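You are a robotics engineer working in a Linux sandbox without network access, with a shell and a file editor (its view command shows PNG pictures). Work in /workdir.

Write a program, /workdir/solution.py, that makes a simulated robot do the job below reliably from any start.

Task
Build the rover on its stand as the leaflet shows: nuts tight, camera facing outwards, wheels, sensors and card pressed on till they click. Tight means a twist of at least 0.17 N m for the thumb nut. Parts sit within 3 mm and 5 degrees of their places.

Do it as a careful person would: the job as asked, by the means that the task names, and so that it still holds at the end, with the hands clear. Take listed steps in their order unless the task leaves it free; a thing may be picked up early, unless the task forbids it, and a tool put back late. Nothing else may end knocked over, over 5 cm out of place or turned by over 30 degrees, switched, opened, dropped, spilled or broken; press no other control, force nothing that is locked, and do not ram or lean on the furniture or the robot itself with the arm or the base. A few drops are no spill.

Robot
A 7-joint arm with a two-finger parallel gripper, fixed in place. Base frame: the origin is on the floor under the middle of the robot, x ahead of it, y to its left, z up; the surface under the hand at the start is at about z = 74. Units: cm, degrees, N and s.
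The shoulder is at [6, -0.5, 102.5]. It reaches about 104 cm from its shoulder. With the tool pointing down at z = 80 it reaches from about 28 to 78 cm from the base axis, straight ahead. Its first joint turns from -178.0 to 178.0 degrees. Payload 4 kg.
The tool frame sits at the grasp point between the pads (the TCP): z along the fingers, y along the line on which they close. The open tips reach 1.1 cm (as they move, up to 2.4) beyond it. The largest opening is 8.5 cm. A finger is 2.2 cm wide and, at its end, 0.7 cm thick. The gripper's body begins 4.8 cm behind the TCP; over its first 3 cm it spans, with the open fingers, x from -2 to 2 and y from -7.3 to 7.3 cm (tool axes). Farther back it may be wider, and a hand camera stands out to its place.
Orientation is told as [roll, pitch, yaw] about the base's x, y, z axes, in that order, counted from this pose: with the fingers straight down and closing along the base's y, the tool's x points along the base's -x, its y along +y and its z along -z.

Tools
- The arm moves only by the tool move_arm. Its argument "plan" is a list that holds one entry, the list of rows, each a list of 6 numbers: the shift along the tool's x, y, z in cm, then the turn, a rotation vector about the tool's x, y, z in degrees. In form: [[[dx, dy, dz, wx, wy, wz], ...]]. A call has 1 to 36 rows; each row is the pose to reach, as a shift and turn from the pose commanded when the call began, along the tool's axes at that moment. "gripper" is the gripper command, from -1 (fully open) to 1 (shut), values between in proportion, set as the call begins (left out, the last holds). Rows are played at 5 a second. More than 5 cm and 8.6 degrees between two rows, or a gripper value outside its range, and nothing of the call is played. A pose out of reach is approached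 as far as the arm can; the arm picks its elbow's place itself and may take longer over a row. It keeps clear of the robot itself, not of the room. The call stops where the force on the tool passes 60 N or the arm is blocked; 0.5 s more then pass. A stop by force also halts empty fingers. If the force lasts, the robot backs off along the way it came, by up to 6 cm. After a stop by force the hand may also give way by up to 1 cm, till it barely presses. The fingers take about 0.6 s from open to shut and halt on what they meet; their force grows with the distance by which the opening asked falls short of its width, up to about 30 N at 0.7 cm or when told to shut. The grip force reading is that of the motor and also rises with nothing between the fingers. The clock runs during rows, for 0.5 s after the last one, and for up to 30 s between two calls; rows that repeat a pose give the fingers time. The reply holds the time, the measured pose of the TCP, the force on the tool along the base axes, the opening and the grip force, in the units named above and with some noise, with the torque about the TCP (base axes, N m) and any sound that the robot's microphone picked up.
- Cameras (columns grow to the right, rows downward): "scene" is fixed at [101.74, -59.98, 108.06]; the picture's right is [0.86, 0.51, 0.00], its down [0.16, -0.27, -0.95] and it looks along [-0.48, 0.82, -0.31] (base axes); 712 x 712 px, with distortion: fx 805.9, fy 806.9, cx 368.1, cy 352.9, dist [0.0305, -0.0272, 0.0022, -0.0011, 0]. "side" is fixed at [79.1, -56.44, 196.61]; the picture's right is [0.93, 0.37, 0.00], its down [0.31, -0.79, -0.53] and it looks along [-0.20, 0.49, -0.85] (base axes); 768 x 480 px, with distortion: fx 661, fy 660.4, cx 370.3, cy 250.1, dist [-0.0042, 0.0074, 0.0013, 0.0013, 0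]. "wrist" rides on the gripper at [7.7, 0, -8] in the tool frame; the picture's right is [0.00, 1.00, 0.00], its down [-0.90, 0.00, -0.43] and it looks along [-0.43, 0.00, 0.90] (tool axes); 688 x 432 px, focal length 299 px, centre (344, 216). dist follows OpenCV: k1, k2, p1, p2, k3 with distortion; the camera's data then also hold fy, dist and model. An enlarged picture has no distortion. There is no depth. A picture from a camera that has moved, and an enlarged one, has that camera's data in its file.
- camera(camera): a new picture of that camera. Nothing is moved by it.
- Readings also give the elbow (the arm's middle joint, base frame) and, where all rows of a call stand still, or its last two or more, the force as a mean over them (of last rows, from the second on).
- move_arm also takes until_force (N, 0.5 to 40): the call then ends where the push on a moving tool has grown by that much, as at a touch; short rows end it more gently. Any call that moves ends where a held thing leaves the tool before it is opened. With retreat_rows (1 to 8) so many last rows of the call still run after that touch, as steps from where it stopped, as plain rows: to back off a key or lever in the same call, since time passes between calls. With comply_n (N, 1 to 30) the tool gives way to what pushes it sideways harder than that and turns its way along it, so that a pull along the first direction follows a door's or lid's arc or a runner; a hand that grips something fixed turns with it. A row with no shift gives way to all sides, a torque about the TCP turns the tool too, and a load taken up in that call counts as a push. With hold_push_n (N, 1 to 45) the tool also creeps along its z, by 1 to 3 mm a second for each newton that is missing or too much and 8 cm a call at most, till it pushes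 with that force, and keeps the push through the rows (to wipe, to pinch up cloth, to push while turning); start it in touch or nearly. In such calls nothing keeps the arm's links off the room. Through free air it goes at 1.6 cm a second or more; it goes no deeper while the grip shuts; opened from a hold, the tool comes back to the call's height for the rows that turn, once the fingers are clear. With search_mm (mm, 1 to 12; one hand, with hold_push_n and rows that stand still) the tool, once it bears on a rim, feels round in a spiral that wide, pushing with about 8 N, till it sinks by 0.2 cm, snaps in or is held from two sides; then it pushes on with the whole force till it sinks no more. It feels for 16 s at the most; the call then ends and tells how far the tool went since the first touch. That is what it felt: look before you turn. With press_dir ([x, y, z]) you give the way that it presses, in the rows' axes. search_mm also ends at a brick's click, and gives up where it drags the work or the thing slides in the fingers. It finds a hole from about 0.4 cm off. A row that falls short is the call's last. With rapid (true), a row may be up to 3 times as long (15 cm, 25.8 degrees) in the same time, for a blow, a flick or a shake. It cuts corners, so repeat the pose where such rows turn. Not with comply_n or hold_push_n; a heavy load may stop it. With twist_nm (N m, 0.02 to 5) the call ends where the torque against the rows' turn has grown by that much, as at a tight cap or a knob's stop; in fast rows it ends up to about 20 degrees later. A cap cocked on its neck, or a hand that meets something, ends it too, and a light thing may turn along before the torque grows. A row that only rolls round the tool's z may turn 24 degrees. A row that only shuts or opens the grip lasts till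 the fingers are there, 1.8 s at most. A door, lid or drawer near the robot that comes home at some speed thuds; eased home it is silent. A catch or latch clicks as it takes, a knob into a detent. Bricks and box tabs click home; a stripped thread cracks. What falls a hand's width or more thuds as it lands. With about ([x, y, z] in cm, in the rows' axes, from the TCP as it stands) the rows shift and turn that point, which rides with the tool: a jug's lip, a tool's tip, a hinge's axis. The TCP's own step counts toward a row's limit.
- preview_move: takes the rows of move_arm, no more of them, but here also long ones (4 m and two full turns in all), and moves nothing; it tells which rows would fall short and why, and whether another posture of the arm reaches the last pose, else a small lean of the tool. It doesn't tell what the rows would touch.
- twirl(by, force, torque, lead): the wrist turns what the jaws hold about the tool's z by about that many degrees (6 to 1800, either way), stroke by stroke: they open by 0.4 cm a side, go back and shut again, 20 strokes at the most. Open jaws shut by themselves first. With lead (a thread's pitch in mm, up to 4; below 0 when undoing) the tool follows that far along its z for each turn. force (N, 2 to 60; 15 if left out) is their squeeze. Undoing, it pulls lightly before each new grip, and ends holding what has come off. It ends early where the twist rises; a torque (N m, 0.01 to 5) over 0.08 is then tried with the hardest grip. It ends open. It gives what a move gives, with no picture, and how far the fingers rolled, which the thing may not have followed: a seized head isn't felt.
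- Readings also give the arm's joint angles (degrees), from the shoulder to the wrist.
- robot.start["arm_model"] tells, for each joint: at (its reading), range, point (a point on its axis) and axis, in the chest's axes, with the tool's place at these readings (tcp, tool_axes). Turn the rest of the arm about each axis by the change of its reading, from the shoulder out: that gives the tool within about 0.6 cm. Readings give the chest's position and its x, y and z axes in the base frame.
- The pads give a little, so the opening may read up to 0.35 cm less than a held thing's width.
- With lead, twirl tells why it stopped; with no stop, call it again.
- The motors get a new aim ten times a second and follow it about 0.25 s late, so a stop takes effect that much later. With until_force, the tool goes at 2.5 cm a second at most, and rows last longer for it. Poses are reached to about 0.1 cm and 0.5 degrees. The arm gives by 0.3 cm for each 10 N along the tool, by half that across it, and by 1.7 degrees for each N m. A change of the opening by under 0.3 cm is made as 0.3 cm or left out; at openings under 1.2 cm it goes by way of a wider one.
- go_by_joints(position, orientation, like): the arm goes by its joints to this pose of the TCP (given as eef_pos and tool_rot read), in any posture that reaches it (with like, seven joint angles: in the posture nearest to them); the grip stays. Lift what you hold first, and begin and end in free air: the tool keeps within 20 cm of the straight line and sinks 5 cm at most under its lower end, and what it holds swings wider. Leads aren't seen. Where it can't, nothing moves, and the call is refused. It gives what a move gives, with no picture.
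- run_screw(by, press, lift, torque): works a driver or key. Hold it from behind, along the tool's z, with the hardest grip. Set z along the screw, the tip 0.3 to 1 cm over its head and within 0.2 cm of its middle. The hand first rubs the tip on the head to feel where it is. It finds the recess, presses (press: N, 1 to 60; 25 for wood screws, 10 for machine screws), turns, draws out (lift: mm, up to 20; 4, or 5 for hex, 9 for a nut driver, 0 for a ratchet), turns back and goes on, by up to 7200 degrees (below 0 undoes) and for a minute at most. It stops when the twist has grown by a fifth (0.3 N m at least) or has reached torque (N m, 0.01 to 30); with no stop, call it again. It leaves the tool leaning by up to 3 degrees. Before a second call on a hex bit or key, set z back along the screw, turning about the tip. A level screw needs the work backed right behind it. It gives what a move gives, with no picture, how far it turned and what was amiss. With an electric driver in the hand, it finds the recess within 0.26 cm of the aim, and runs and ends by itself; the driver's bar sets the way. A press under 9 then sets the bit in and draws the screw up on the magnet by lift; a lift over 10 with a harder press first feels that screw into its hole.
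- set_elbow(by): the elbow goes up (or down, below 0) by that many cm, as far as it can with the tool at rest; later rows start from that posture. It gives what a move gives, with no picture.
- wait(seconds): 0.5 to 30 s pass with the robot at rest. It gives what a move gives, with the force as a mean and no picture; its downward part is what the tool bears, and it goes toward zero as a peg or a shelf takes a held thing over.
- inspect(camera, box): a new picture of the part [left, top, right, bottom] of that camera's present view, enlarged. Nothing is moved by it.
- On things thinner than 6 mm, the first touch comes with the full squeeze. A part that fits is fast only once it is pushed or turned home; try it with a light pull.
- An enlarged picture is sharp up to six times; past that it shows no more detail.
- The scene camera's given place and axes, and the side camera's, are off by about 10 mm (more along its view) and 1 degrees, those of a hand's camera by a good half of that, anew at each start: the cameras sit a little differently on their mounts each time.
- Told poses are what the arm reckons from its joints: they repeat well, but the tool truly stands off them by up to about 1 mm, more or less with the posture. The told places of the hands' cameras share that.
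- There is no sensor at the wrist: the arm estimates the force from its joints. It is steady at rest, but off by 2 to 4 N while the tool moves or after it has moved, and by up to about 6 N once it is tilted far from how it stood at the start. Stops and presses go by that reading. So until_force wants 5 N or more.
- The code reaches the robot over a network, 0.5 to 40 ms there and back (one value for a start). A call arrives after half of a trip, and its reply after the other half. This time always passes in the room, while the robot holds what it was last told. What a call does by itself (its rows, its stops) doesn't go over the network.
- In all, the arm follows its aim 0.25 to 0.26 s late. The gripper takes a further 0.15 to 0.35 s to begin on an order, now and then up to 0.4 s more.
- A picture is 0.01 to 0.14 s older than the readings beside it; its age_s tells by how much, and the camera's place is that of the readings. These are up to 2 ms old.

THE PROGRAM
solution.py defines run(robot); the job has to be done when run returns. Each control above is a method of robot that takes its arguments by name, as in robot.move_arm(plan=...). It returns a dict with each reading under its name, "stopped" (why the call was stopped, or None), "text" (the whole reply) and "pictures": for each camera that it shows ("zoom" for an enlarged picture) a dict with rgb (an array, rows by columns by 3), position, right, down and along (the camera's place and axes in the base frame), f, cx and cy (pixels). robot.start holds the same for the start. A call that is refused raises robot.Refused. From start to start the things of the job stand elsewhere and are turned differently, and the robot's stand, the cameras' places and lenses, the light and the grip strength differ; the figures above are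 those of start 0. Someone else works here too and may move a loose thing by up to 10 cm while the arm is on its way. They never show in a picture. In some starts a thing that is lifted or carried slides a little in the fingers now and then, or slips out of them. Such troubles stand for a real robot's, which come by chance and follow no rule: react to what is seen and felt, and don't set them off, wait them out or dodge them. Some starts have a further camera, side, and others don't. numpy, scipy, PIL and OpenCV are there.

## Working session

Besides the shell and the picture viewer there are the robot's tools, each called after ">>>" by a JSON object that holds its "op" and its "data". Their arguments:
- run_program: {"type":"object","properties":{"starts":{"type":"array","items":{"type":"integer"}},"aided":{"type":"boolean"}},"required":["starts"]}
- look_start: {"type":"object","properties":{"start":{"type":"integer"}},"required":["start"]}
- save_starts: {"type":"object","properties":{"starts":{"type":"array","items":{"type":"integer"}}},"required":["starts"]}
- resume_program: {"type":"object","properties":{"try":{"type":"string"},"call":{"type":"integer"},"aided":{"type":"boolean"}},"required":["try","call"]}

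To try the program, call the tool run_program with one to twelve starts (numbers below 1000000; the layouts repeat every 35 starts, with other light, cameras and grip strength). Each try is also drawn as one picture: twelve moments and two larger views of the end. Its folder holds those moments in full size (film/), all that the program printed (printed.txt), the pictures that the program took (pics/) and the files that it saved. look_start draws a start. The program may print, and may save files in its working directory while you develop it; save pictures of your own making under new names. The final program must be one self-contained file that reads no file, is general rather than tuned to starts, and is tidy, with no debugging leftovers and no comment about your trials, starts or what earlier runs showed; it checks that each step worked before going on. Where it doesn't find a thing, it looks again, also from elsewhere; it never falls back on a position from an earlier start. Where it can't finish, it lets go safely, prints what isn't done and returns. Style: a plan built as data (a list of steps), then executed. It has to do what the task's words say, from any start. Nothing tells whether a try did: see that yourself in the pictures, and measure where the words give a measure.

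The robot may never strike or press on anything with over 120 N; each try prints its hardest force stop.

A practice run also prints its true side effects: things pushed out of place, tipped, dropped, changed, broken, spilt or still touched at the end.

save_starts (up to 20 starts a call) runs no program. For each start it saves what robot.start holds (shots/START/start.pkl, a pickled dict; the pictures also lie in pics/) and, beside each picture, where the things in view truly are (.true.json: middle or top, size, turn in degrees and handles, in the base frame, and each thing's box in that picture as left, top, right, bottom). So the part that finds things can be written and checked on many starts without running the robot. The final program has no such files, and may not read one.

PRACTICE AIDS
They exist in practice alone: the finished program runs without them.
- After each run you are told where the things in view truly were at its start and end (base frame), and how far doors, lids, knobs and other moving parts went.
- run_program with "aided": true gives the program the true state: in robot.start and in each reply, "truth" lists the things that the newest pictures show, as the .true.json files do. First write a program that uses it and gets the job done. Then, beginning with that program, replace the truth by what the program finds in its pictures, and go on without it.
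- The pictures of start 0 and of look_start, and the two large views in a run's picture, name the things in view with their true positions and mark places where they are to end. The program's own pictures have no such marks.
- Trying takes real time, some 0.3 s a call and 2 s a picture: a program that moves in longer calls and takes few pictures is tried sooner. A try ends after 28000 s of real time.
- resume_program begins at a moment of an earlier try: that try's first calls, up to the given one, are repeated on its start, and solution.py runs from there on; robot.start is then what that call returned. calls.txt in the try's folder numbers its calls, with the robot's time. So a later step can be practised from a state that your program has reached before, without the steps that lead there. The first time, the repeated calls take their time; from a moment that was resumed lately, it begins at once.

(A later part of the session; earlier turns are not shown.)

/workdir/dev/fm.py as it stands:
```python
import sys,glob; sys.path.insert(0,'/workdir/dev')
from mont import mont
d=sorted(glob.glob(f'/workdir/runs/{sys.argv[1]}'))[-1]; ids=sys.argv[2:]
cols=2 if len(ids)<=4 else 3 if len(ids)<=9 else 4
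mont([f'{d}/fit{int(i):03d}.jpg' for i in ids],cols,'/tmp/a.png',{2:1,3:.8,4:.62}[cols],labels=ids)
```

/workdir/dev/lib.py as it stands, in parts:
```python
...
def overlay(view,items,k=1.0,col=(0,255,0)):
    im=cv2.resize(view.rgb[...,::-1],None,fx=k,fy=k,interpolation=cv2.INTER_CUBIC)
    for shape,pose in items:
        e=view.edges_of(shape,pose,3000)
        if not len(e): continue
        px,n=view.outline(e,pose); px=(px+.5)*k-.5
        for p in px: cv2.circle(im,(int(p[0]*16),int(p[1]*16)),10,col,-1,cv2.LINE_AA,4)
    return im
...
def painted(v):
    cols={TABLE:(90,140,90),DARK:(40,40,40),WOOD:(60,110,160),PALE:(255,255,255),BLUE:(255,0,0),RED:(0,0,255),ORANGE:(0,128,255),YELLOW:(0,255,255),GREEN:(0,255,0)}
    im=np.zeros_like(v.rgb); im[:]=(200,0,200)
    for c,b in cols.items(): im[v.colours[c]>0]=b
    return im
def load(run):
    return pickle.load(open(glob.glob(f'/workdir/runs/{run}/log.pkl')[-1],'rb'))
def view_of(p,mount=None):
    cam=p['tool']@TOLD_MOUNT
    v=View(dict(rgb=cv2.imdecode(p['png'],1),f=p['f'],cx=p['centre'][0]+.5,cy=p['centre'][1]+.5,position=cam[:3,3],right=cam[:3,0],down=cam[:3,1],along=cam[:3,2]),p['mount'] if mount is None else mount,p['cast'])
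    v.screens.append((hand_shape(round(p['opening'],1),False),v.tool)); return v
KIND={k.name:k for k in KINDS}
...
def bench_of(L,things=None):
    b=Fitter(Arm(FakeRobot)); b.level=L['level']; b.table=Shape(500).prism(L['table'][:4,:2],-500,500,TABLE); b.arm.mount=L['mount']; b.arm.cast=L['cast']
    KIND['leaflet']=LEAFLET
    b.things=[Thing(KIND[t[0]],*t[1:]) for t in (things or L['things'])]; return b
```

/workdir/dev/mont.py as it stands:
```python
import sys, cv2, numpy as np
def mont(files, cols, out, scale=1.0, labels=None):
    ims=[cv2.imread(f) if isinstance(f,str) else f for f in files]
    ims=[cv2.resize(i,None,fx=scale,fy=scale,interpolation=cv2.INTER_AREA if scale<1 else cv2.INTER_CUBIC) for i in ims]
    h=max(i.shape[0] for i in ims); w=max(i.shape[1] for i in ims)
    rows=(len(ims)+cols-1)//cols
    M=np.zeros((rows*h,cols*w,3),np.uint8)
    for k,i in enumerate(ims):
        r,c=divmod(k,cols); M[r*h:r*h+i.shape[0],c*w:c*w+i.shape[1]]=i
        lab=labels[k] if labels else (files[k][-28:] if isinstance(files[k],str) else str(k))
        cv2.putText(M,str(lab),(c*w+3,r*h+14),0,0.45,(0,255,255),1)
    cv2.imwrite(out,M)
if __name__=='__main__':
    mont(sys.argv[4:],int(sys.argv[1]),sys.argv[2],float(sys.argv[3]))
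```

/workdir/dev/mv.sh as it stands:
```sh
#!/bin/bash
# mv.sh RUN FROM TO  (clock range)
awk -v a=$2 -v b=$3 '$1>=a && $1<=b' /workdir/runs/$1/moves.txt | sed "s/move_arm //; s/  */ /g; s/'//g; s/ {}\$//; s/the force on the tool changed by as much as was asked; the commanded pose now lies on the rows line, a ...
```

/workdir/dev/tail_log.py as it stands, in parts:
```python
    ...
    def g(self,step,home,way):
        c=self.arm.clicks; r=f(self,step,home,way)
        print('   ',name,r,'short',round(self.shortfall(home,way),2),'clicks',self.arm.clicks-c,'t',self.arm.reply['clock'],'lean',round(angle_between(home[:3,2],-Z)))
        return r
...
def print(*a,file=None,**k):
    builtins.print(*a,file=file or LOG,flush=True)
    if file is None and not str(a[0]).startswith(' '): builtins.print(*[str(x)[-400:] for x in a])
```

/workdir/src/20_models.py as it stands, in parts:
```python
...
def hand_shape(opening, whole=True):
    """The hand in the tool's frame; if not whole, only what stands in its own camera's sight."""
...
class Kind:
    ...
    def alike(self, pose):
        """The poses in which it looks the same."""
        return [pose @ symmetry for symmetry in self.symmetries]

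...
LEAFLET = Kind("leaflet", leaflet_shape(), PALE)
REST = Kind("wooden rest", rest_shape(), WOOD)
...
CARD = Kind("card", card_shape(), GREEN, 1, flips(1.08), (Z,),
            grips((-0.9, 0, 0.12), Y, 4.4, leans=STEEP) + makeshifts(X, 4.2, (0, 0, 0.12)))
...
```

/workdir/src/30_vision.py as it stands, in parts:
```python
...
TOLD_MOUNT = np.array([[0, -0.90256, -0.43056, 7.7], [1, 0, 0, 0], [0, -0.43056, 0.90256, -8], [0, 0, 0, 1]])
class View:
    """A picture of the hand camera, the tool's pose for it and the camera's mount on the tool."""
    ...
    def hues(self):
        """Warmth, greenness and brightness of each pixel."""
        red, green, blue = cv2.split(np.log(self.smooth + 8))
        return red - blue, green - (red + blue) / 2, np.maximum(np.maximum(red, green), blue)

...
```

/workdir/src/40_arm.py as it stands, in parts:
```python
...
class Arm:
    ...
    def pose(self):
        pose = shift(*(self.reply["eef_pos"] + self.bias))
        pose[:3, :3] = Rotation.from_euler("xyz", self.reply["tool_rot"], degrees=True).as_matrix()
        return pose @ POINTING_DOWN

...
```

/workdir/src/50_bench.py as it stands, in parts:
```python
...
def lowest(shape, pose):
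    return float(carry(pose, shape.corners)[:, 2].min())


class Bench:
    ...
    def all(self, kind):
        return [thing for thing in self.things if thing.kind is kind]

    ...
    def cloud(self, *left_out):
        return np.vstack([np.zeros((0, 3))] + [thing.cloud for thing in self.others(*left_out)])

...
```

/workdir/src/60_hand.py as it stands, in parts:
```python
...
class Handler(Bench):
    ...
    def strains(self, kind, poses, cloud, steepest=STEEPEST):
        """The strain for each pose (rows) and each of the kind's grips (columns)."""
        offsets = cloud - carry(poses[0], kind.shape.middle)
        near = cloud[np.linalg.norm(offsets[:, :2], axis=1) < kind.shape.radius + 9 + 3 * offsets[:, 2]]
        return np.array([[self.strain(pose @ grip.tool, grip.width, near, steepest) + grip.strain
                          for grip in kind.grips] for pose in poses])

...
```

View /workdir/runs/022_start99/film.png

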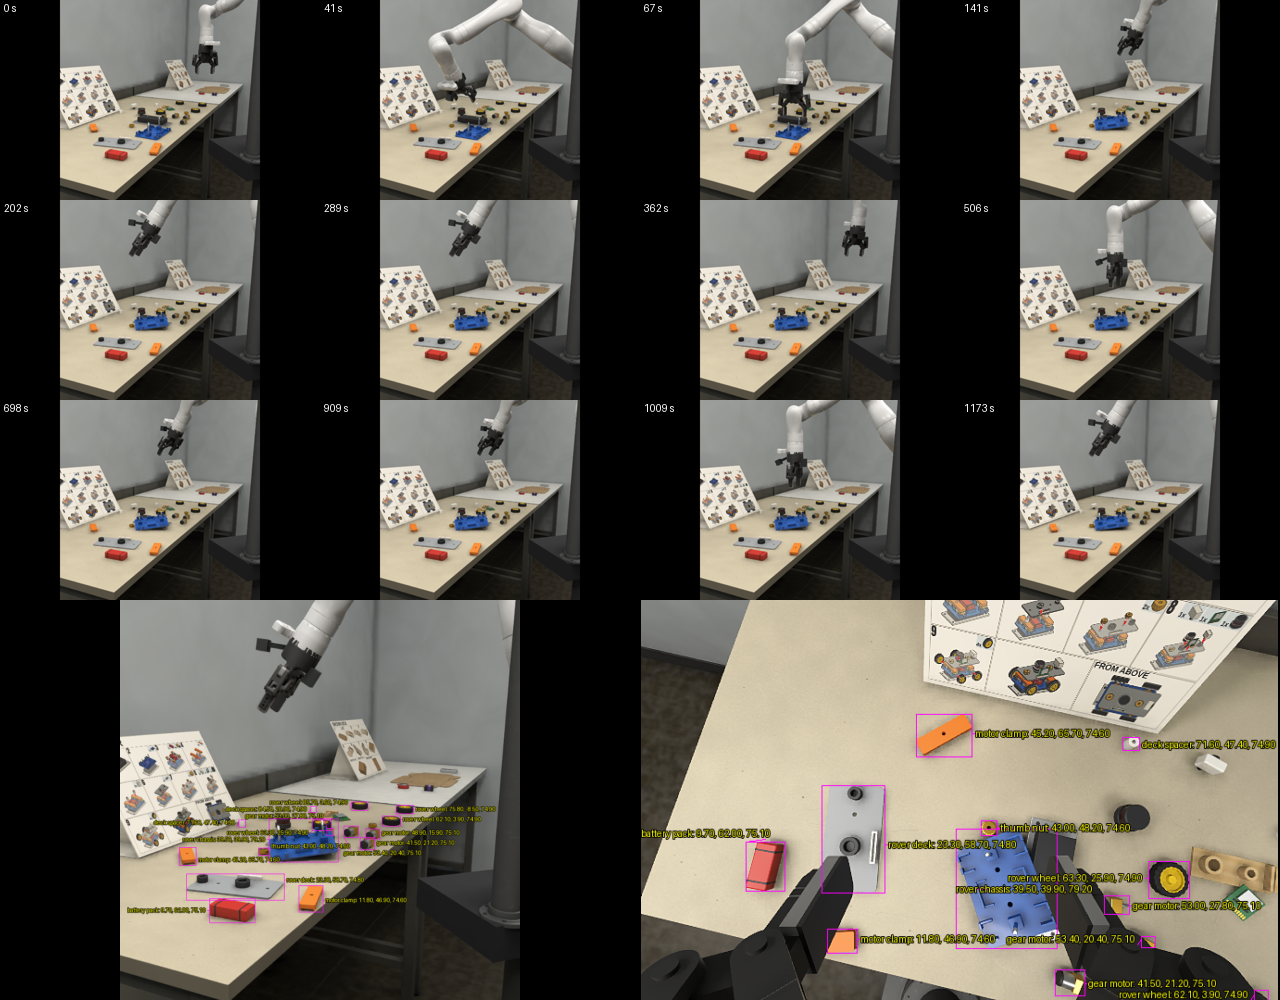

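```bash
cd /workdir; sed -n '146,185p' runs/022_start70/log.txt | cut -c1-130; bash dev/mv.sh 022_start70 1470 1560 | grep "enter\|press\|grip\|lift_off" | cut -c1-220; echo; sed -n '/== 16/,$p' runs/022_start47/log.txt | cut -c1-130 | grep "line_up\|press\|verify";  bash dev/mv.sh 022_start47 1400 1570 | grep "enter\|press" | cut -c1-220;
```

```text
 == 16 wheel on its shaft 1442.3
  [189] take wheel p147 0.72 [-0.01 -0.   -0.    0.   -0.   -0.  ]
  [190] pick wheel p148 0.72 [-0.   -0.01 -0.    0.   -0.   -0.  ]
  [191] check_grasp wheel p149 0.68 [ 0.05 -0.01  0.    0.02 -0.    0.02]
  [192] line_up chassis p150 0.57 [ 0.01  0.03  0.03  0.   -0.    0.03]
    press True short -0.33 clicks 1 t 1478.3 lean 45
  [193] verify wheel p151 0.63 [-0.02 -0.02 -0.    0.    0.   -0.68]
 == 17 wheel on its shaft 1483.8
  [196] take wheel p153 0.71 [-0.01 -0.    0.    0.    0.   -0.  ]
  [197] pick wheel p154 0.69 [-0.  0.  0.  0.  0.  0.]
  [198] check_grasp wheel p155 0.67 [ 0.01 -0.   -0.   -0.04  0.   -0.04]
  [199] line_up chassis p156 0.57 [ 0.06 -0.03  0.05  0.   -0.   -0.08]
    press True short -0.24 clicks 1 t 1523.2 lean 45
  [200] verify wheel p157 0.65 [ 0.02 -0.07  0.    0.    0.    0.47]
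 == 18 wheel on its shaft 1528.5
  [204] take wheel p159 0.71 [-0.  0. -0.  0. -0.  0.]
  [205] pick wheel p160 0.70 [ 0.   -0.01  0.    0.   -0.    0.  ]
  [206] check_grasp wheel p161 0.65 [-0.01 -0.01 -0.   -0.01  0.   -0.01]
  [207] line_up chassis p162 0.12 [-0.  0.  0. -0. -0. -0.]
    press True short -0.82 clicks 1 t 1574.3 lean 45
wheel on its shaft: the arm did not arrive: None
  [208] review wheel p163 0.24 [-0.25 -0.47 -0.    0.02 -0.02 -0.95]
  [209] take wheel p164 0.14 [ 0.01 -0.36  0.    0.11 -0.13 -5.56]
  [210] pick wheel p165 0.09 [-0.02  0.01  0.    0.01 -0.02 -0.7 ]
wheel on its shaft: the wheel is not where it was
  [211] review wheel p166 0.20 [ 0.01  0.12  0.   -0.02  0.02  0.79]
  [212] take wheel p167 0.21 [ 0.02  0.02  0.    0.01 -0.01 -0.29]
  [213] pick wheel p168 0.12 [-0.04 -0.02  0.    0.   -0.   -0.16]
wheel on its shaft: the wheel is not where it was
  [215] take wheel p170 0.23 [ 0.03  0.02  0.    0.   -0.01 -0.24]
  [216] pick wheel p171 0.13 [ 0.    0.01  0.    0.   -0.01 -0.2 ]
wheel on its shaft: the wheel is not where it was
  [217] review wheel p172 0.23 [-0.    0.01 -0.   -0.01  0.01  0.31]
  [218] take wheel p173 0.23 [ 0.03  0.02 -0.    0.01 -0.01 -0.52]
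  [219] pick wheel p174 0.13 [-0.05 -0.04  0.   -0.01  0.01  0.59]
wheel on its shaft: the wheel is not where it was
FAILED it failed again and again
1474.2 enter {plan: 10, until_force: 6} err [ 0.17 -0.2 0.02 -0.12 -0.4 -0.06] F [3.1, -4.4, 2.5] w 5.54 33.9
1478.3 press {plan: 19, until_force: 28} err [ 1.58 -1.69 0.03 -1.12 -1.29 -1.04] F [1.0, -1.1, 0.3] w 5.54 33.6 {stopped: "stopped in row 17: FORCE", heard: snap}
1480.1 grip {plan: 3, gripper: -0.52} err [0. 0. 0. 0. 0. 0.] F [0.9, -1.0, 0.1] w 6.4 0.0
1482.7 lift_off {plan: 9} err [ 0.07 -0.07 0.06 -0.07 -0.07 -0. ] F [1.6, -2.0, -0.1] w 6.4 0.1
1489.2 grip {plan: 3, gripper: -1.0} err [-0. -0.09 0.03 0.1 -0. 0.09] F [0.1, -0.6, -0.3] w 8.51 0.0
1494.7 grip {plan: 3, gripper: -0.51} err [ 0.04 -0.12 0.05 0.1 -0.07 -0.01] F [-0.2, 1.2, 1.3] w 6.4 0.2
1501.6 grip {plan: 3, gripper: -0.06} err [ 0.03 0.01 0.08 0.1 -0.07 -0.01] F [1.8, 1.6, 0.6] w 5.61 35.5
1519.4 enter {plan: 10, until_force: 6} err [-0.1 0.05 -0.02 0.36 0.1 0.04] F [-2.9, 0.9, 0.3] w 5.61 35.4 {heard: snap}
1523.2 press {plan: 19, until_force: 28} err [-1.95 1.82 -0.03 0.42 0.47 0.53] F [-3.7, 0.0, 0.6] w 5.61 35.8 {stopped: "stopped in row 15: FORCE"}
1524.9 grip {plan: 3, gripper: -0.53} err [ 0.11 0.04 -0.02 0.04 -0.46 -0.55] F [-0.5, -0.1, 1.4] w 6.57 0.1
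1527.4 lift_off {plan: 9} err [ 0.08 0.12 0.01 -0.33 -0.52 -0.56] F [0.9, -1.1, -3.5] w 6.57 0.0
1541.0 grip {plan: 3, gripper: -1.0} err [-0. -0.08 0.03 -0.19 -0.2 -0.11] F [-0.2, 0.0, -0.1] w 8.51 0.1
1545.8 grip {plan: 3, gripper: -0.51} err [ 0.06 -0.03 0.01 -0.02 -0.24 -0.06] F [1.3, 1.8, 1.3] w 6.44 0.0
1553.9 grip {plan: 3, gripper: -0.06} err [ 0.01 0.01 0.02 -0.02 -0.24 0.34] F [0.0, -0.7, 3.6] w 5.54 33.2

  [180] line_up chassis p145 0.51 [-0.06  0.03  0.03  0.   -0.    0.05]
    press True short -0.11 clicks 1 t 1426.9 lean 42
  [181] verify wheel p146 0.63 [-0.14  0.03  0.   -0.   -0.   -0.83]
  [187] line_up chassis p151 0.39 [ 0.06 -0.02  0.04  0.   -0.   -0.08]
    press True short -0.05 clicks 1 t 1469.8 lean 45
  [188] verify wheel p152 0.64 [ 0.07 -0.11  0.    0.    0.    0.09]
  [194] line_up chassis p157 0.00 [-0.  0.  0. -0. -0.  0.]
    press True short -0.19 clicks 1 t 1514.7 lean 45
  [195] verify wheel p158 0.63 [-0.09  0.05  0.   -0.   -0.   -0.53]
  [200] line_up chassis p163 0.32 [ 0.01 -0.01  0.01  0.    0.    0.  ]
    press True short -0.2 clicks 1 t 1561.4 lean 45
  [201] verify wheel p164 0.64 [ 0.14 -0.03  0.    0.    0.   -0.27]
1422.6 enter {plan: 10, until_force: 6} err [ 0.05 -0.14 0.03 -0.12 0.22 -0.16] F [1.4, -0.7, -0.3] w 5.56 32.3
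1426.9 press {plan: 19, until_force: 28} err [ 1.91 -2.03 0.08 -1.16 -1. -1.19] F [0.4, -0.8, -0.4] w 5.56 32.0 {stopped: "stopped in row 18: FORCE", heard: snap}
1466.0 enter {plan: 10, until_force: 6} err [-0.11 0.1 0.05 -0.12 0.13 0.17] F [-2.8, 2.4, 1.3] w 5.56 30.8 {heard: snap}
1469.8 press {plan: 19, until_force: 28} err [-2.06 1.96 0.07 0.61 0.67 0.51] F [-3.8, 0.9, 3.2] w 5.56 31.5 {stopped: "stopped in row 15: FORCE"}
1510.1 enter {plan: 10, until_force: 6} err [0.07 0. 0.11 0.09 0.22 0. ] F [0.4, 0.2, -0.1] w 5.6 33.3
1514.7 press {plan: 19, until_force: 28} err [ 1.89 -1.94 0.13 -0.81 -0.87 -1.24] F [-0.2, -0.7, -0.4] w 5.6 34.2 {stopped: "stopped in row 19: FORCE", heard: snap}
1557.0 enter {plan: 10, until_force: 6} err [-0.07 0.07 0.09 -0.05 0.07 0.31] F [-2.9, 1.5, 0.4] w 5.56 33.8
1561.4 press {plan: 19, until_force: 28} err [-1.87 1.95 0.1 0.79 0.51 0.69] F [-3.5, 1.9, 1.3] w 5.6 34.1 {stopped: "stopped in row 19: FORCE", heard: snap}
```

View /workdir/runs/022_start70/film.png

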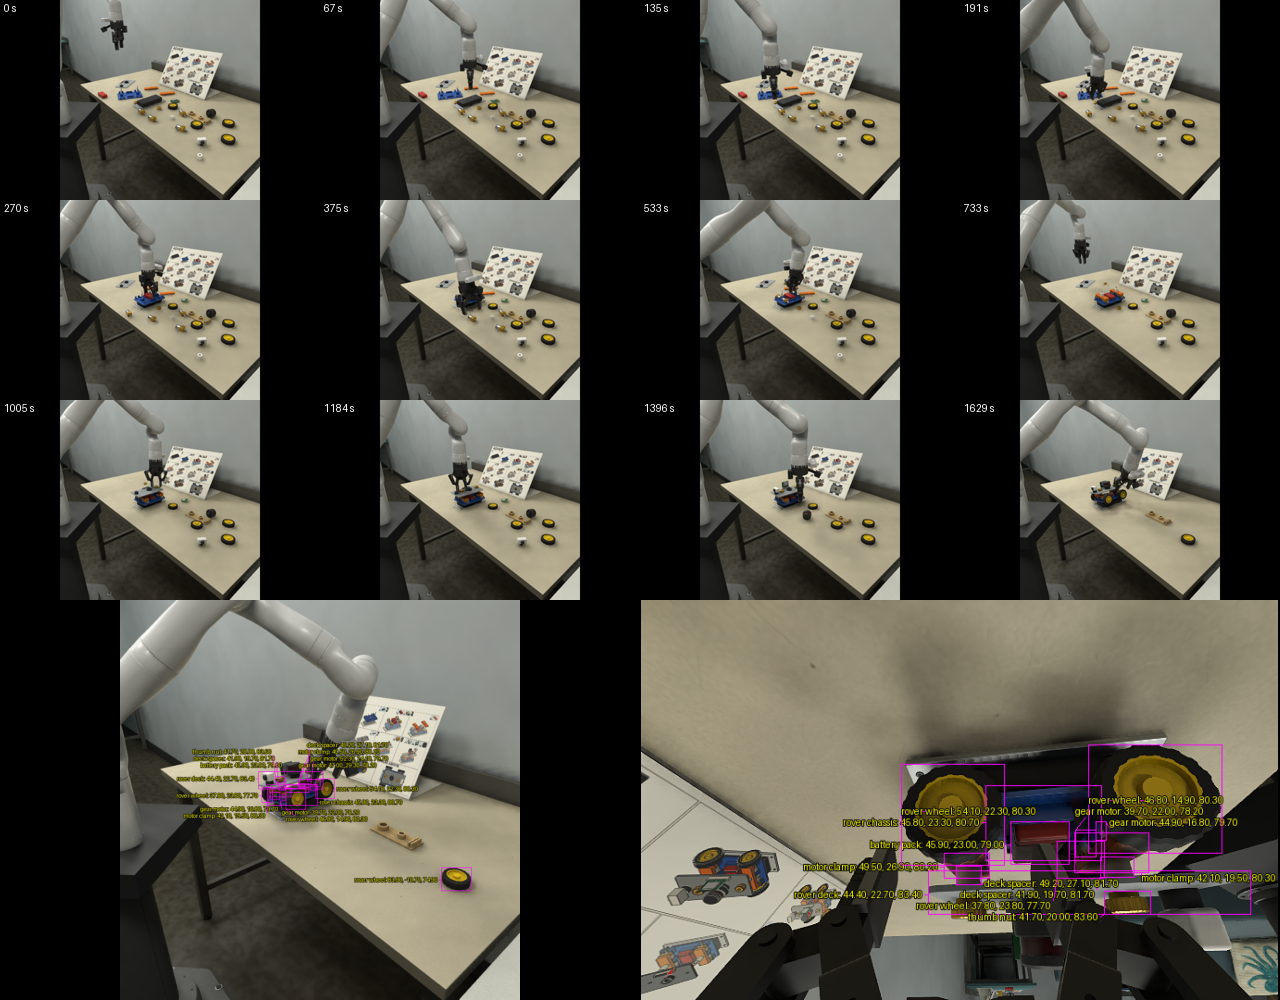

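```bash
cd /workdir; bash dev/mv.sh 022_start70 1562 1590 j | cut -c1-250; echo; grep -h "press\|enter" runs/021_start41/moves.txt runs/022_start70/moves.txt runs/022_start47/moves.txt runs/022_start87/moves.txt | grep -B1 "press move" | grep -v "^--" | sed "s/move_arm //; s/  */ /g; s/'//g; s/: the force on the tool changed by as much as was asked; the commanded pose now lies on the rows line, as far along as the tool got//; s/ j \[[^]]*\]//" | cut -c1-170 | head -32; cd dev; python fm.py 022_start70 192 199 207 209
```

```text
1563.6 line_up {plan: 3, until_force: 6} err [-0.05 -0.02 -0.07 -0.09 0.13 0.18] F [-0.5, -1.0, 0.6] w 5.54 33.5 j [4, 69, 2, 52, -33, 92, -39]
1564.7 trim {plan: 2} err [-0.08 -0.06 -0.16 -0.14 0.2 0.3 ] F [-0.5, -1.2, 0.6] w 5.54 33.6 j [4, 70, 2, 52, -33, 92, -39]
1565.9 trim {plan: 2} err [ 0.01 -0.05 -0.12 -0.16 -0.18 0.45] F [-1.4, 0.1, -0.2] w 5.54 33.3 j [4, 69, 2, 52, -33, 92, -39]
1567.0 trim {plan: 2} err [-0.07 0. -0.14 -0.22 0.08 0.05] F [1.4, -1.7, 0.6] w 5.54 33.1 j [4, 69, 2, 52, -33, 92, -40]
1569.8 enter {plan: 10, until_force: 6} err [ 0.03 -0.03 0.04 -0.09 0.13 -0.12] F [3.0, -3.9, 0.1] w 5.54 33.0 j [6, 68, 3, 55, -35, 90, -39] {heard: snap}
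1574.3 press {plan: 19, until_force: 28} err [ 1.46 -1.48 0.2 -1.18 -1.33 -1.1 ] F [22.7, -18.0, 0.5] w 5.54 33.6 j [6, 65, 3, 60, -35, 87, -39]
1576.8 grip {plan: 3, gripper: -0.52} err [ 1.49 -1.5 0.18 -1.04 -1.19 -1.1 ] F [-0.5, -1.5, 2.8] w 6.44 0.1 j [6, 66, 3, 59, -35, 87, -39]
1579.4 lift_off {plan: 9} err [-1.37 1.4 -0.08 0.83 1.01 1.04] F [3.0, 0.6, -0.6] w 6.44 0.2 j [7, 60, 2, 61, -35, 91, -42]
1581.0 travel {plan: 2} err [-0.05 -0.01 -0.11 -0.05 0.05 -0.03] F [-1.2, -0.9, 0.9] w 6.44 0.1 j [7, 58, 2, 60, -35, 94, -44]
1584.1 travel {plan: 12} err [ 0.04 0.02 -0.07 0.14 0.39 -0.11] F [-0.4, -1.0, -0.1] w 6.44 0.1 j [24, 48, 0, 62, 0, 85, 0]
1585.8 grip {plan: 3, gripper: -1.0} err [ 0.04 0.01 -0.08 0.05 0.35 -0.09] F [-0.2, -1.0, -0.2] w 8.51 0.0 j [24, 48, 0, 62, 0, 85, 0]

1249.9 press {plan: 10, until_force: 7} err [0.01 0.04 0.27 0.07 0.09 0.41] F [-2.0, -2.6, 6.3] w 3.6 41.2 {}
1253.5 press {plan: 20, until_force: 28} err [ 0.02 -0.02 2.67 0.5 -0.06 -0.1 ] F [-3.6, -4.5, 2.7] w 3.6 40.3 {stopped: "stopped in row 15", heard: snap}
1286.7 press {plan: 9, until_force: 7} err [ 0. 0.01 0.49 -0.16 0.2 0.1 ] F [1.2, 0.5, -0.4] w 4.4 42.6 {stopped: "stopped in row 9"}
1290.5 press {plan: 20, until_force: 28} err [ 0.03 -0.03 2.38 0.67 0.61 0.31] F [0.0, 0.9, 3.0] w 4.4 43.1 {stopped: "stopped in row 16", heard: snap}
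1323.8 press {plan: 10, until_force: 7} err [ 0.04 0.03 0.13 0.07 -0.06 -0.04] F [-0.9, -1.4, 1.5] w 4.36 43.0 {}
1327.0 press {plan: 20, until_force: 28} err [-0.02 0.03 2.65 0. -0.13 -0.04] F [-1.9, -2.0, 1.9] w 4.36 42.6 {stopped: "stopped in row 13", heard: snap}
1356.9 press {plan: 10, until_force: 7} err [ 0.14 -0.11 -0. 0.27 -0.1 -0.35] F [4.2, -4.7, -2.4] w 5.6 41.5 {heard: snap}
1360.8 press {plan: 19, until_force: 28} err [ 2.01 -2.07 0.08 -1.07 -1.02 -0.77] F [2.9, -3.6, -2.2] w 5.6 41.7 {stopped: "stopped in row 17"}
1396.6 press {plan: 10, until_force: 7} err [-0.11 0.1 0.02 0.12 0.05 0.03] F [-2.3, 2.1, 0.3] w 5.55 39.4 {}
1400.1 press {plan: 19, until_force: 28} err [-2.05 2.01 0.03 0.68 0.62 0.43] F [-1.8, 1.8, -0.5] w 5.55 39.9 {stopped: "stopped in row 15", heard: snap}
1439.6 press {plan: 10, until_force: 7} err [ 0.06 -0.07 0.04 -0.01 -0.1 0.1 ] F [2.7, -2.7, -2.1] w 5.55 39.1 {heard: snap}
1443.7 press {plan: 19, until_force: 28} err [ 1.96 -1.95 0.05 -0.7 -0.69 -0.23] F [4.4, -1.5, -2.6] w 5.55 39.4 {stopped: "stopped in row 18"}
1482.7 press {plan: 10, until_force: 7} err [-0.04 0.09 0.04 -0.01 0.04 -0.18] F [-0.5, 2.2, -0.2] w 5.55 39.0 {heard: snap}
1486.6 press {plan: 19, until_force: 28} err [-1.96 2.01 0.06 0.63 0.68 0.12] F [-2.0, 0.6, 3.5] w 5.55 39.2 {stopped: "stopped in row 17"}
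1292.7 enter {plan: 10, until_force: 6} err [ 0.05 -0.02 0.32 0.21 -0.17 0.08] F [-0.2, -0.7, 0.6] w 3.6 34.5 {stopped: "stopped in row 10"}
1295.7 press {plan: 19, until_force: 28} err [-0.03 -0.01 2.66 0. 0. 0. ] F [-0.5, -2.1, 1.5] w 3.6 34.1 {stopped: "stopped in row 11", heard: snap}
1338.8 enter {plan: 10, until_force: 6} err [-0. 0. 1.5 0. 0. 0. ] F [0.0, -0.9, 2.5] w 4.39 36.9 {stopped: "stopped in row 3"}
1341.7 press {plan: 19, until_force: 28} err [-0.02 0.02 2.77 -0.5 -0.49 0. ] F [-1.1, -1.0, 4.6] w 4.39 36.5 {stopped: "stopped in row 11"}
1434.4 enter {plan: 10, until_force: 6} err [ 0.02 -0.01 1.51 -0.05 -0.09 -0. ] F [0.4, -2.6, 0.7] w 4.32 36.9 {stopped: "stopped in row 4"}
1437.4 press {plan: 19, until_force: 28} err [0.01 0.03 2.64 0.03 0.33 0.14] F [0.4, -2.2, 2.4] w 4.32 36.3 {stopped: "stopped in row 12", heard: snap}
1474.2 enter {plan: 10, until_force: 6} err [ 0.17 -0.2 0.02 -0.12 -0.4 -0.06] F [3.1, -4.4, 2.5] w 5.54 33.9 {}
1478.3 press {plan: 19, until_force: 28} err [ 1.58 -1.69 0.03 -1.12 -1.29 -1.04] F [1.0, -1.1, 0.3] w 5.54 33.6 {stopped: "stopped in row 17", heard: snap}
1519.4 enter {plan: 10, until_force: 6} err [-0.1 0.05 -0.02 0.36 0.1 0.04] F [-2.9, 0.9, 0.3] w 5.61 35.4 {heard: snap}
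1523.2 press {plan: 19, until_force: 28} err [-1.95 1.82 -0.03 0.42 0.47 0.53] F [-3.7, 0.0, 0.6] w 5.61 35.8 {stopped: "stopped in row 15"}
1569.8 enter {plan: 10, until_force: 6} err [ 0.03 -0.03 0.04 -0.09 0.13 -0.12] F [3.0, -3.9, 0.1] w 5.54 33.0 {heard: snap}
1574.3 press {plan: 19, until_force: 28} err [ 1.46 -1.48 0.2 -1.18 -1.33 -1.1 ] F [22.7, -18.0, 0.5] w 5.54 33.6 {}
1288.5 enter {plan: 10, until_force: 6} err [ 0.03 -0. 0.23 0.35 -0.04 0.11] F [-1.3, 1.0, 2.2] w 3.6 33.9 {stopped: "stopped in row 10"}
1291.7 press {plan: 19, until_force: 28} err [-0.06 -0.02 2.65 -0.28 -0.14 -0.1 ] F [-3.9, -0.8, 3.1] w 3.6 33.9 {stopped: "stopped in row 12", heard: snap}
1329.9 enter {plan: 9, until_force: 6} err [ 0.04 -0.03 0.59 -0.05 0.23 -0.18] F [-2.9, 0.1, 0.7] w 4.39 35.2 {stopped: "stopped in row 8"}
1334.0 press {plan: 19, until_force: 28} err [0. 0.01 2.33 0.43 0.13 0.39] F [-3.8, -0.4, 2.4] w 4.39 35.0 {stopped: "stopped in row 16", heard: snap}
1384.8 enter {plan: 10, until_force: 6} err [0. 0. 1.49 0. 0. 0. ] F [-1.0, -0.4, 4.3] w 4.32 34.8 {stopped: "stopped in row 4"}
1388.1 press {plan: 19, until_force: 28} err [-0.01 0.02 2.59 0.22 -0.04 0.08] F [-1.3, -1.5, 2.2] w 4.32 34.3 {stopped: "stopped in row 13", heard: snap}
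```

View /tmp/a.png

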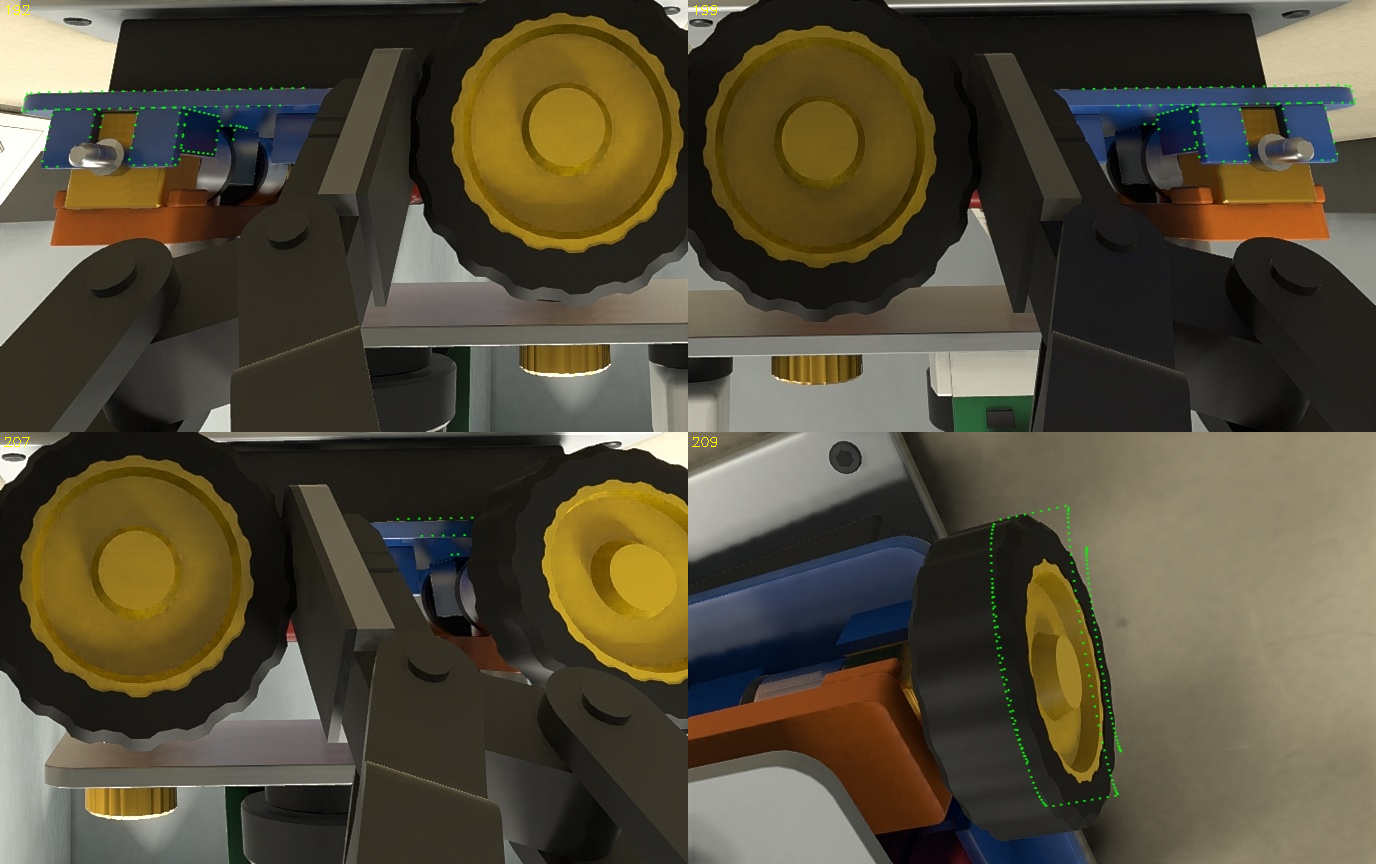

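```bash
cd /workdir; sed -n '/== 14/,$p' runs/022_start87/log.txt | cut -c1-130 | head -8; cat runs/022_start72/moves.txt | cut -c1-260 | head -5; cat runs/022_start46/calls.txt; ls shots | head -50 | tr '\n' ' '; cd dev; cat > t2.py <<'E'
from lib import *
L=load('022_start87'); f=[f for f in L['fits'] if f['kind']=='card' and f['who']=='take'][0]
ims=[overlay(view_of(L['pics'][f['pics'][0]+k]),[(CARD.shape,f['after'])]+[(REST.shape,p) for n,p in f['things'] if n=='wooden rest']) for k in (-1,0)]
print(f['after'])
L=load('022_start72'); print([p['clock'] for p in L['pics']],L['cast'],[t[0] for t in L['things']])
for i in (1,5):
    v=view_of(L['pics'][i]); ims+=[overlay(v,[(LEAFLET.shape,t[1]) for t in L['things']]),painted(v)]
cv2.imwrite('/tmp/a.png',np.vstack([np.hstack(ims[i:i+2]) for i in (0,2,4)]))
for n in range(35):
    s=pickle.load(open(f'/workdir/shots/{n}/start.pkl','rb'))
    if n in(0,1,2,11,12): print(n,s['eef_pos'],s['tool_rot'],s['joint angles'],s['chest position'])
E
python t2.py
```

```text
 == 14 card in its slot 1518.7
  [200] take card p164 0.77 [-0.01 -0.    0.   -0.    0.    0.04]
card in its slot: the card can't be gripped where it lies
  [203] take card p166 0.77 [-0.   -0.01  0.   -0.    0.   -0.01]
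card in its slot: the card can't be gripped where it lies
  [206] take card p168 0.77 [-0.  0.  0. -0.  0.  0.]
card in its slot: the card can't be gripped where it lies
  [209] take card p170 0.78 [-0.    0.    0.   -0.    0.   -0.01]
8.7 unwind go_by_joints {'position': [46.53, -11.03, 118.0], 'orientation': [0.0, 38.0, 164.77], 'like': [-15.23, 15.0, 0.0, 90.0, 0.0, 60.0, 0.0]} err [ 0.    0.03  0.01 -0.05 -0.19  0.03] F [0.1, 1.1, 1.6] w 8.51 0.0 j [-14, -12, 1, 104, 1, 49, 0] {}
9.8 grip move_arm {'plan': 3, 'gripper': -1.0} err [ 0.    0.02  0.01 -0.05 -0.19 -0.07] F [0.1, 1.1, 1.6] w 8.51 0.0 j [-14, -12, 1, 104, 1, 49, 0] {}
12.8 unwind go_by_joints {'position': [40.63, 23.87, 118.0], 'orientation': [0.0, 38.0, -145.23], 'like': [34.77, 15.0, 0.0, 90.0, 0.0, 60.0, 0.0]} err [ 0.02 -0.03  0.01 -0.19 -0.14 -0.06] F [3.5, 1.2, 0.0] w 8.51 0.0 j [32, -12, -2, 104, -1, 50, 1] {}
13.9 grip move_arm {'plan': 3, 'gripper': -1.0} err [ 0.02 -0.03  0.   -0.13 -0.09 -0.09] F [3.5, 1.4, 0.0] w 8.51 0.1 j [32, -12, -2, 104, -1, 50, 1] {}
15.9 unwind go_by_joints {'position': [47.26, 8.39, 118.0], 'orientation': [0.0, 38.0, -168.35], 'like': [11.65, 15.0, 0.0, 90.0, 0.0, 60.0, 0.0]} err [ 0.04 -0.03 -0.03  0.13  0.13  0.08] F [1.6, 2.1, 1.0] w 8.51 0.0 j [6, -11, -3, 104, -3, 50, 3] {}
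0 1 10 11 12 13 14 15 16 17 18 19 2 20 21 22 23 24 25 26 27 28 29 3 30 31 32 33 34 4 5 6 7 8 9 [[ 0.61   0.793  0.    43.071]
 [-0.793  0.61  -0.    24.151]
 [-0.     0.     1.    73.977]
 [ 0.     0.     0.     1.   ]]
[9.8, 13.9, 17.0, 19.0, 21.4, 23.1, 25.5, 27.9, 29.7, 32.1] (0.24892187118530273, 0.062287330627441406) []
0 [49.85, 19.11, 100.6] [0.0, 0.0, 0.0] [-0.9, 30.3, -40.1, 80.8, 19.6, 75.9, 139.9] [-0.01, 0.01, 102.47]
1 [49.29, 5.2, 99.9] [0.0, 0.0, 0.0] [-28.1, 28.9, -53.7, 89.9, 24.0, 73.4, 150.8] [-0.01, -0.01, 102.47]
2 [46.04, 0.03, 101.75] [0.0, -0.2, -0.1] [126.3, -42.8, 86.5, 97.0, 42.9, 87.1, 136.3] [-0.02, -0.03, 102.46]
11 [47.65, 16.53, 106.3] [0.0, 0.0, 0.0] [-6.4, 24.6, -43.5, 79.0, 16.8, 82.9, 143.4] [-0.01, 0.0, 102.48]
12 [32.47, 32.62, 100.91] [0.1, -0.1, 0.0] [50.2, 17.2, -0.8, 92.9, 0.3, 69.7, 129.0] [-0.01, 0.02, 102.47]cat: runs/022_start46/calls.txt: No such file or directory
```

View /tmp/a.png

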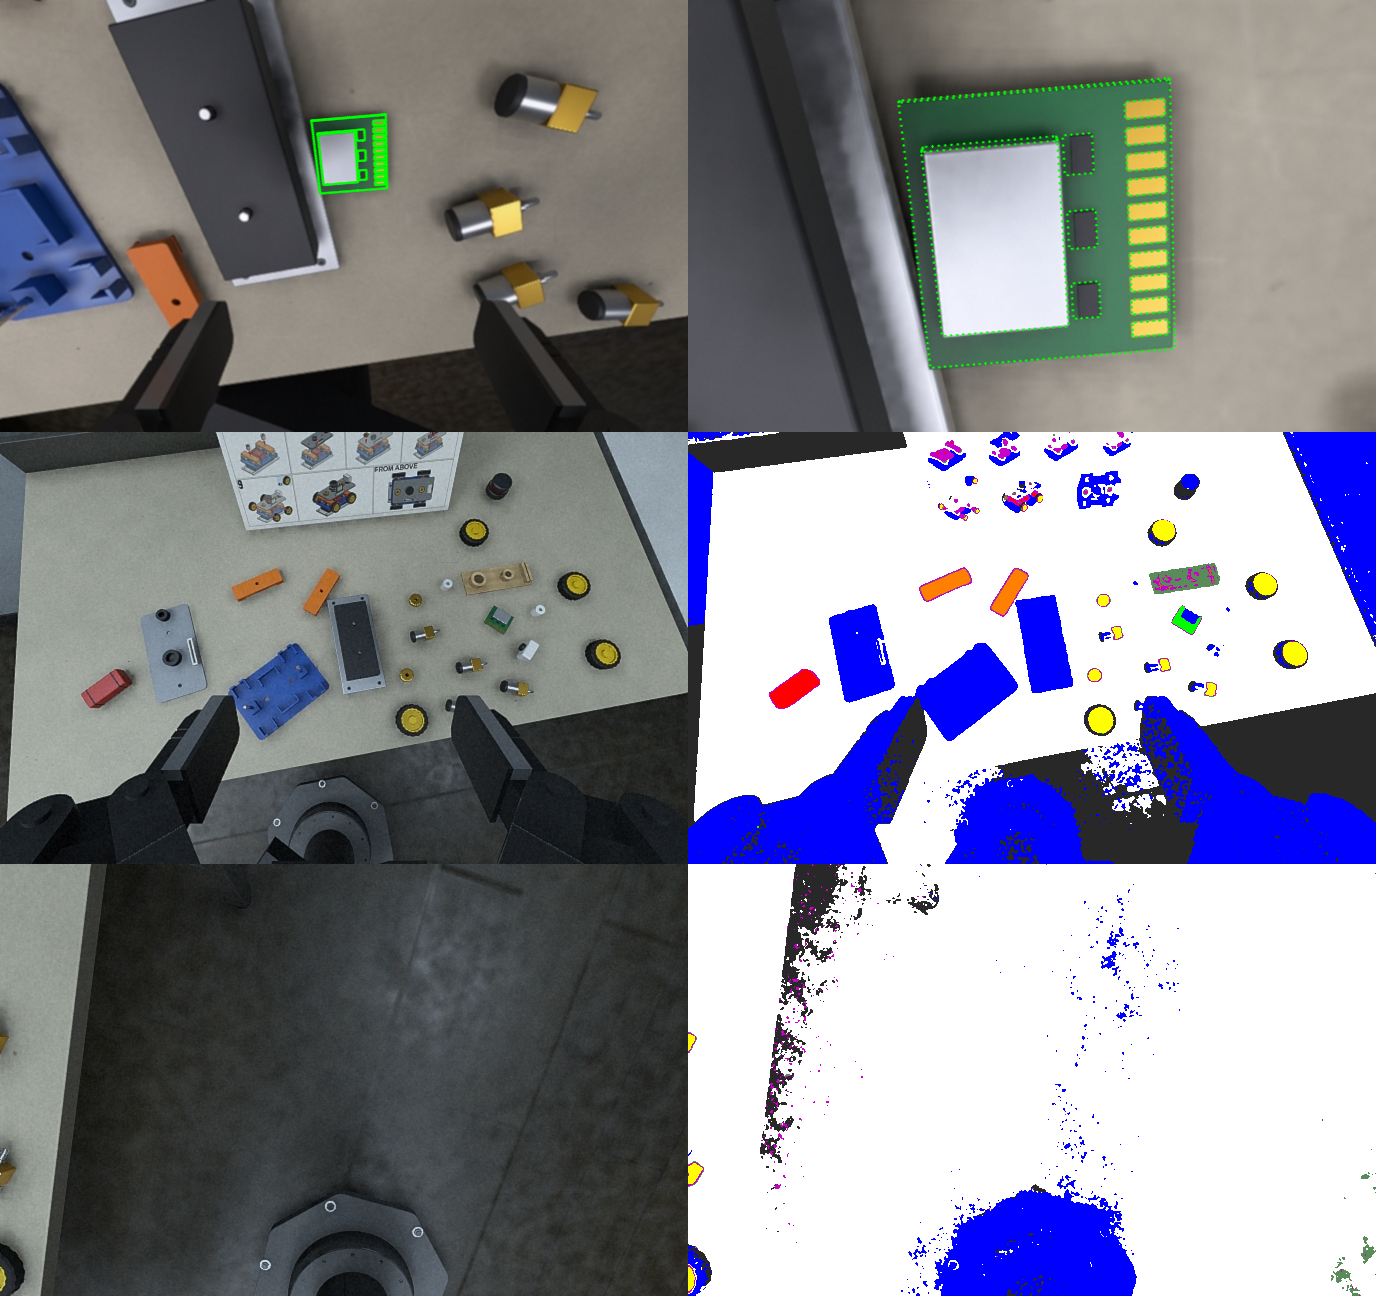

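>>> {"op": "save_starts", "data": {"starts": [46]}}

```text
shots/46: start.pkl, pics/000_scene.true.json, pics/000_wrist.true.json, pics/000_side.true.json
```

>>> {"op": "save_starts", "data": {"starts": [72,1001,1002,1003,1004,1005,1006,1007,1008,1009,1010,1011,1012,1013,1014,1015,1016,1017,1018,1019]}}

```text
shots/72: start.pkl, pics/000_scene.true.json, pics/000_wrist.true.json, pics/000_side.true.json
shots/1001: start.pkl, pics/000_scene.true.json, pics/000_wrist.true.json, pics/000_side.true.json
shots/1002: start.pkl, pics/000_scene.true.json, pics/000_wrist.true.json, pics/000_side.true.json
shots/1003: start.pkl, pics/000_scene.true.json, pics/000_wrist.true.json, pics/000_side.true.json
shots/1004: start.pkl, pics/000_scene.true.json, pics/000_wrist.true.json, pics/000_side.true.json
shots/1005: start.pkl, pics/000_scene.true.json, pics/000_wrist.true.json, pics/000_side.true.json
shots/1006: start.pkl, pics/000_scene.true.json, pics/000_wrist.true.json, pics/000_side.true.json
shots/1007: start.pkl, pics/000_scene.true.json, pics/000_wrist.true.json, pics/000_side.true.json
shots/1008: start.pkl, pics/000_scene.true.json, pics/000_wrist.true.json, pics/000_side.true.json
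shots/1009: start.pkl, pics/000_scene.true.json, pics/000_wrist.true.json, pics/000_side.true.json
shots/1010: start.pkl, pics/000_scene.true.json, pics/000_wrist.true.json, pics/000_side.true.json
shots/1011: start.pkl, pics/000_scene.true.json, pics/000_wrist.true.json, pics/000_side.true.json
shots/1012: start.pkl, pics/000_scene.true.json, pics/000_wrist.true.json, pics/000_side.true.json
shots/1013: start.pkl, pics/000_scene.true.json, pics/000_wrist.true.json, pics/000_side.true.json
shots/1014: start.pkl, pics/000_scene.true.json, pics/000_wrist.true.json, pics/000_side.true.json
shots/1015: start.pkl, pics/000_scene.true.json, pics/000_wrist.true.json, pics/000_side.true.json
shots/1016: start.pkl, pics/000_scene.true.json, pics/000_wrist.true.json, pics/000_side.true.json
shots/1017: start.pkl, pics/000_scene.true.json, pics/000_wrist.true.json, pics/000_side.true.json
shots/1018: start.pkl, pics/000_scene.true.json, pics/000_wrist.true.json, pics/000_side.true.json
shots/1019: start.pkl, pics/000_scene.true.json, pics/000_wrist.true.json, pics/000_side.true.json
```

```bash
cd /workdir/dev; cat > t2.py <<'E'
from lib import *
import os
L=load('022_start87'); f=[f for f in L['fits'] if f['kind']=='card' and f['who']=='take'][1]
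ims=[overlay(view_of(L['pics'][f['pics'][0]+k]),[(CARD.shape,f['after'])]+[(KIND[n].shape,p) for n,p in f['things'] if n!='leaflet']) for k in (-1,0)]
print(f['after'],L['level'])
b=bench_of(L); t=b.all(CARD)[0]
print(b.strains(t.kind,t.kind.alike(t.pose),b.cloud(t)).min(0)); print(b.strains(t.kind,t.kind.alike(t.pose),b.cloud(t)[:0]).min(0))
print([round(lowest(hand_shape(4.4),t.pose@g.tool)-b.level,2) for g in CARD.grips])
cv2.imwrite('/tmp/a.png',np.hstack(ims))
for n in sorted(map(int,os.listdir('../shots'))):
    s=pickle.load(open(f'/workdir/shots/{n}/start.pkl','rb'))
    v=View(s['pictures']['wrist'],TOLD_MOUNT); w,g,br=v.hues(); m=br>np.percentile(br,50)
    h,xe,ye=np.histogram2d(w[m],g[m],(np.arange(-.5,1,.02),np.arange(-.2,.3,.01))); h=cv2.GaussianBlur(h,(0,0),1); i,j=np.unravel_index(h.argmax(),h.shape)
    print(n,np.round(v.cast,2),np.round([xe[i]+.01,ye[j]+.005],2),end=' | ')
    if n==46: print(n,s['eef_pos'],s['tool_rot'],s['joint angles'],s['chest position'],s['arm_model']['range'])
E
python t2.py
```

```text
[[-0.703  0.711  0.005 57.524]
 [-0.711 -0.703  0.    37.964]
 [ 0.003 -0.003  1.    73.867]
 [ 0.     0.     0.     1.   ]] 73.97686315338554
[inf inf inf inf inf inf inf inf inf inf inf inf inf inf inf inf inf inf inf inf]
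[inf inf inf inf inf inf inf inf inf inf inf inf inf inf inf inf inf inf inf inf]
[np.float64(-1.74), np.float64(0.0), np.float64(0.0), np.float64(0.0), np.float64(-0.0), np.float64(-0.0), np.float64(-0.0), np.float64(-0.0), np.float64(0.0), np.float64(0.0), np.float64(0.0), np.float64(0.0), np.float64(-0.0), np.float64(-1.66), np.float64(0.03), np.float64(0.03), np.float64(0.03), np.float64(0.03), np.float64(0.03), np.float64(0.03)]
0 [0.16 0.03] [0.15 0.03] | 1 [0.19 0.04] [0.19 0.05] | 2 [0.23 0.03] [0.23 0.04] | 3 [0.15 0.04] [0.15 0.05] | 4 [0.15 0.03] [0.15 0.04] | 5 [0.12 0.03] [0.11 0.04] | 6 [0.21 0.04] [0.21 0.04] | 7 [0.2  0.04] [0.19 0.04] | 8 [0.23 0.04] [0.23 0.05] | 9 [0.27 0.05] [0.29 0.06] | 10 [0.3  0.05] [0.29 0.06] | 11 [0.13 0.05] [0.13 0.06] | 12 [0.25 0.05] [0.25 0.06] | 13 [0.17 0.04] [0.17 0.05] | 14 [0.16 0.04] [0.15 0.05] | 15 [0.28 0.05] [0.29 0.06] | 16 [0.22 0.04] [0.21 0.05] | 17 [0.27 0.05] [0.27 0.05] | 18 [0.2  0.03] [0.21 0.04] | 19 [0.26 0.04] [0.27 0.05] | 20 [0.18 0.03] [0.17 0.03] | 21 [0.25 0.06] [0.25 0.06] | 22 [0.31 0.07] [0.31 0.08] | 23 [0.2  0.07] [0.21 0.08] | 24 [0.17 0.06] [0.17 0.07] | 25 [0.11 0.05] [0.11 0.05] | 26 [0.32 0.03] [0.31 0.04] | 27 [0.28 0.04] [0.29 0.05] | 28 [0.26 0.06] [0.27 0.06] | 29 [0.31 0.04] [0.31 0.04] | 30 [0.15 0.06] [0.15 0.06] | 31 [0.16 0.05] [0.15 0.05] | 32 [0.29 0.06] [0.29 0.07] | 33 [0.28 0.05] [0.29 0.06] | 34 [0.14 0.05] [0.13 0.05] | 46 [0.21 0.04] [0.21 0.05] | 46 [51.03, -18.71, 103.57] [0.0, 0.0, 0.0] [-1.0, 27.2, 35.5, 76.9, -15.7, 80.7, -144.0] [0.0, 0.0, 102.49] [[-175.0, 175.0], [-126.0, 126.0], [-175.0, 175.0], [2.0, 145.0], [-175.0, 175.0], [-117.0, 117.0], [-175.0, 175.0]]
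72 [0.14 0.06] [0.01 0.05] | 1001 [0.27 0.06] [0.27 0.07] | 1002 [0.24 0.05] [0.25 0.06] | 1003 [0.13 0.05] [0.13 0.05] | 1004 [0.19 0.05] [0.01 0.01] | 1005 [0.26 0.03] [0.27 0.04] | 1006 [0.25 0.05] [0.25 0.06] | 1007 [0.27 0.04] [0.27 0.05] | 1008 [0.21 0.05] [0.21 0.06] | 1009 [0.1  0.03] [0.11 0.04] | 1010 [0.22 0.03] [0.21 0.03] | 1011 [0.23 0.04] [0.23 0.05] | 1012 [0.29 0.05] [0.29 0.06] | 1013 [0.2  0.04] [0.21 0.05] | 1014 [0.26 0.05] [0.27 0.06] | 1015 [0.16 0.04] [0.15 0.05] | 1016 [0.21 0.04] [0.21 0.04] | 1017 [0.19 0.02] [0.19 0.02] | 1018 [0.17 0.03] [0.17 0.03] | 1019 [0.17 0.06] [0.17 0.07] | 
```

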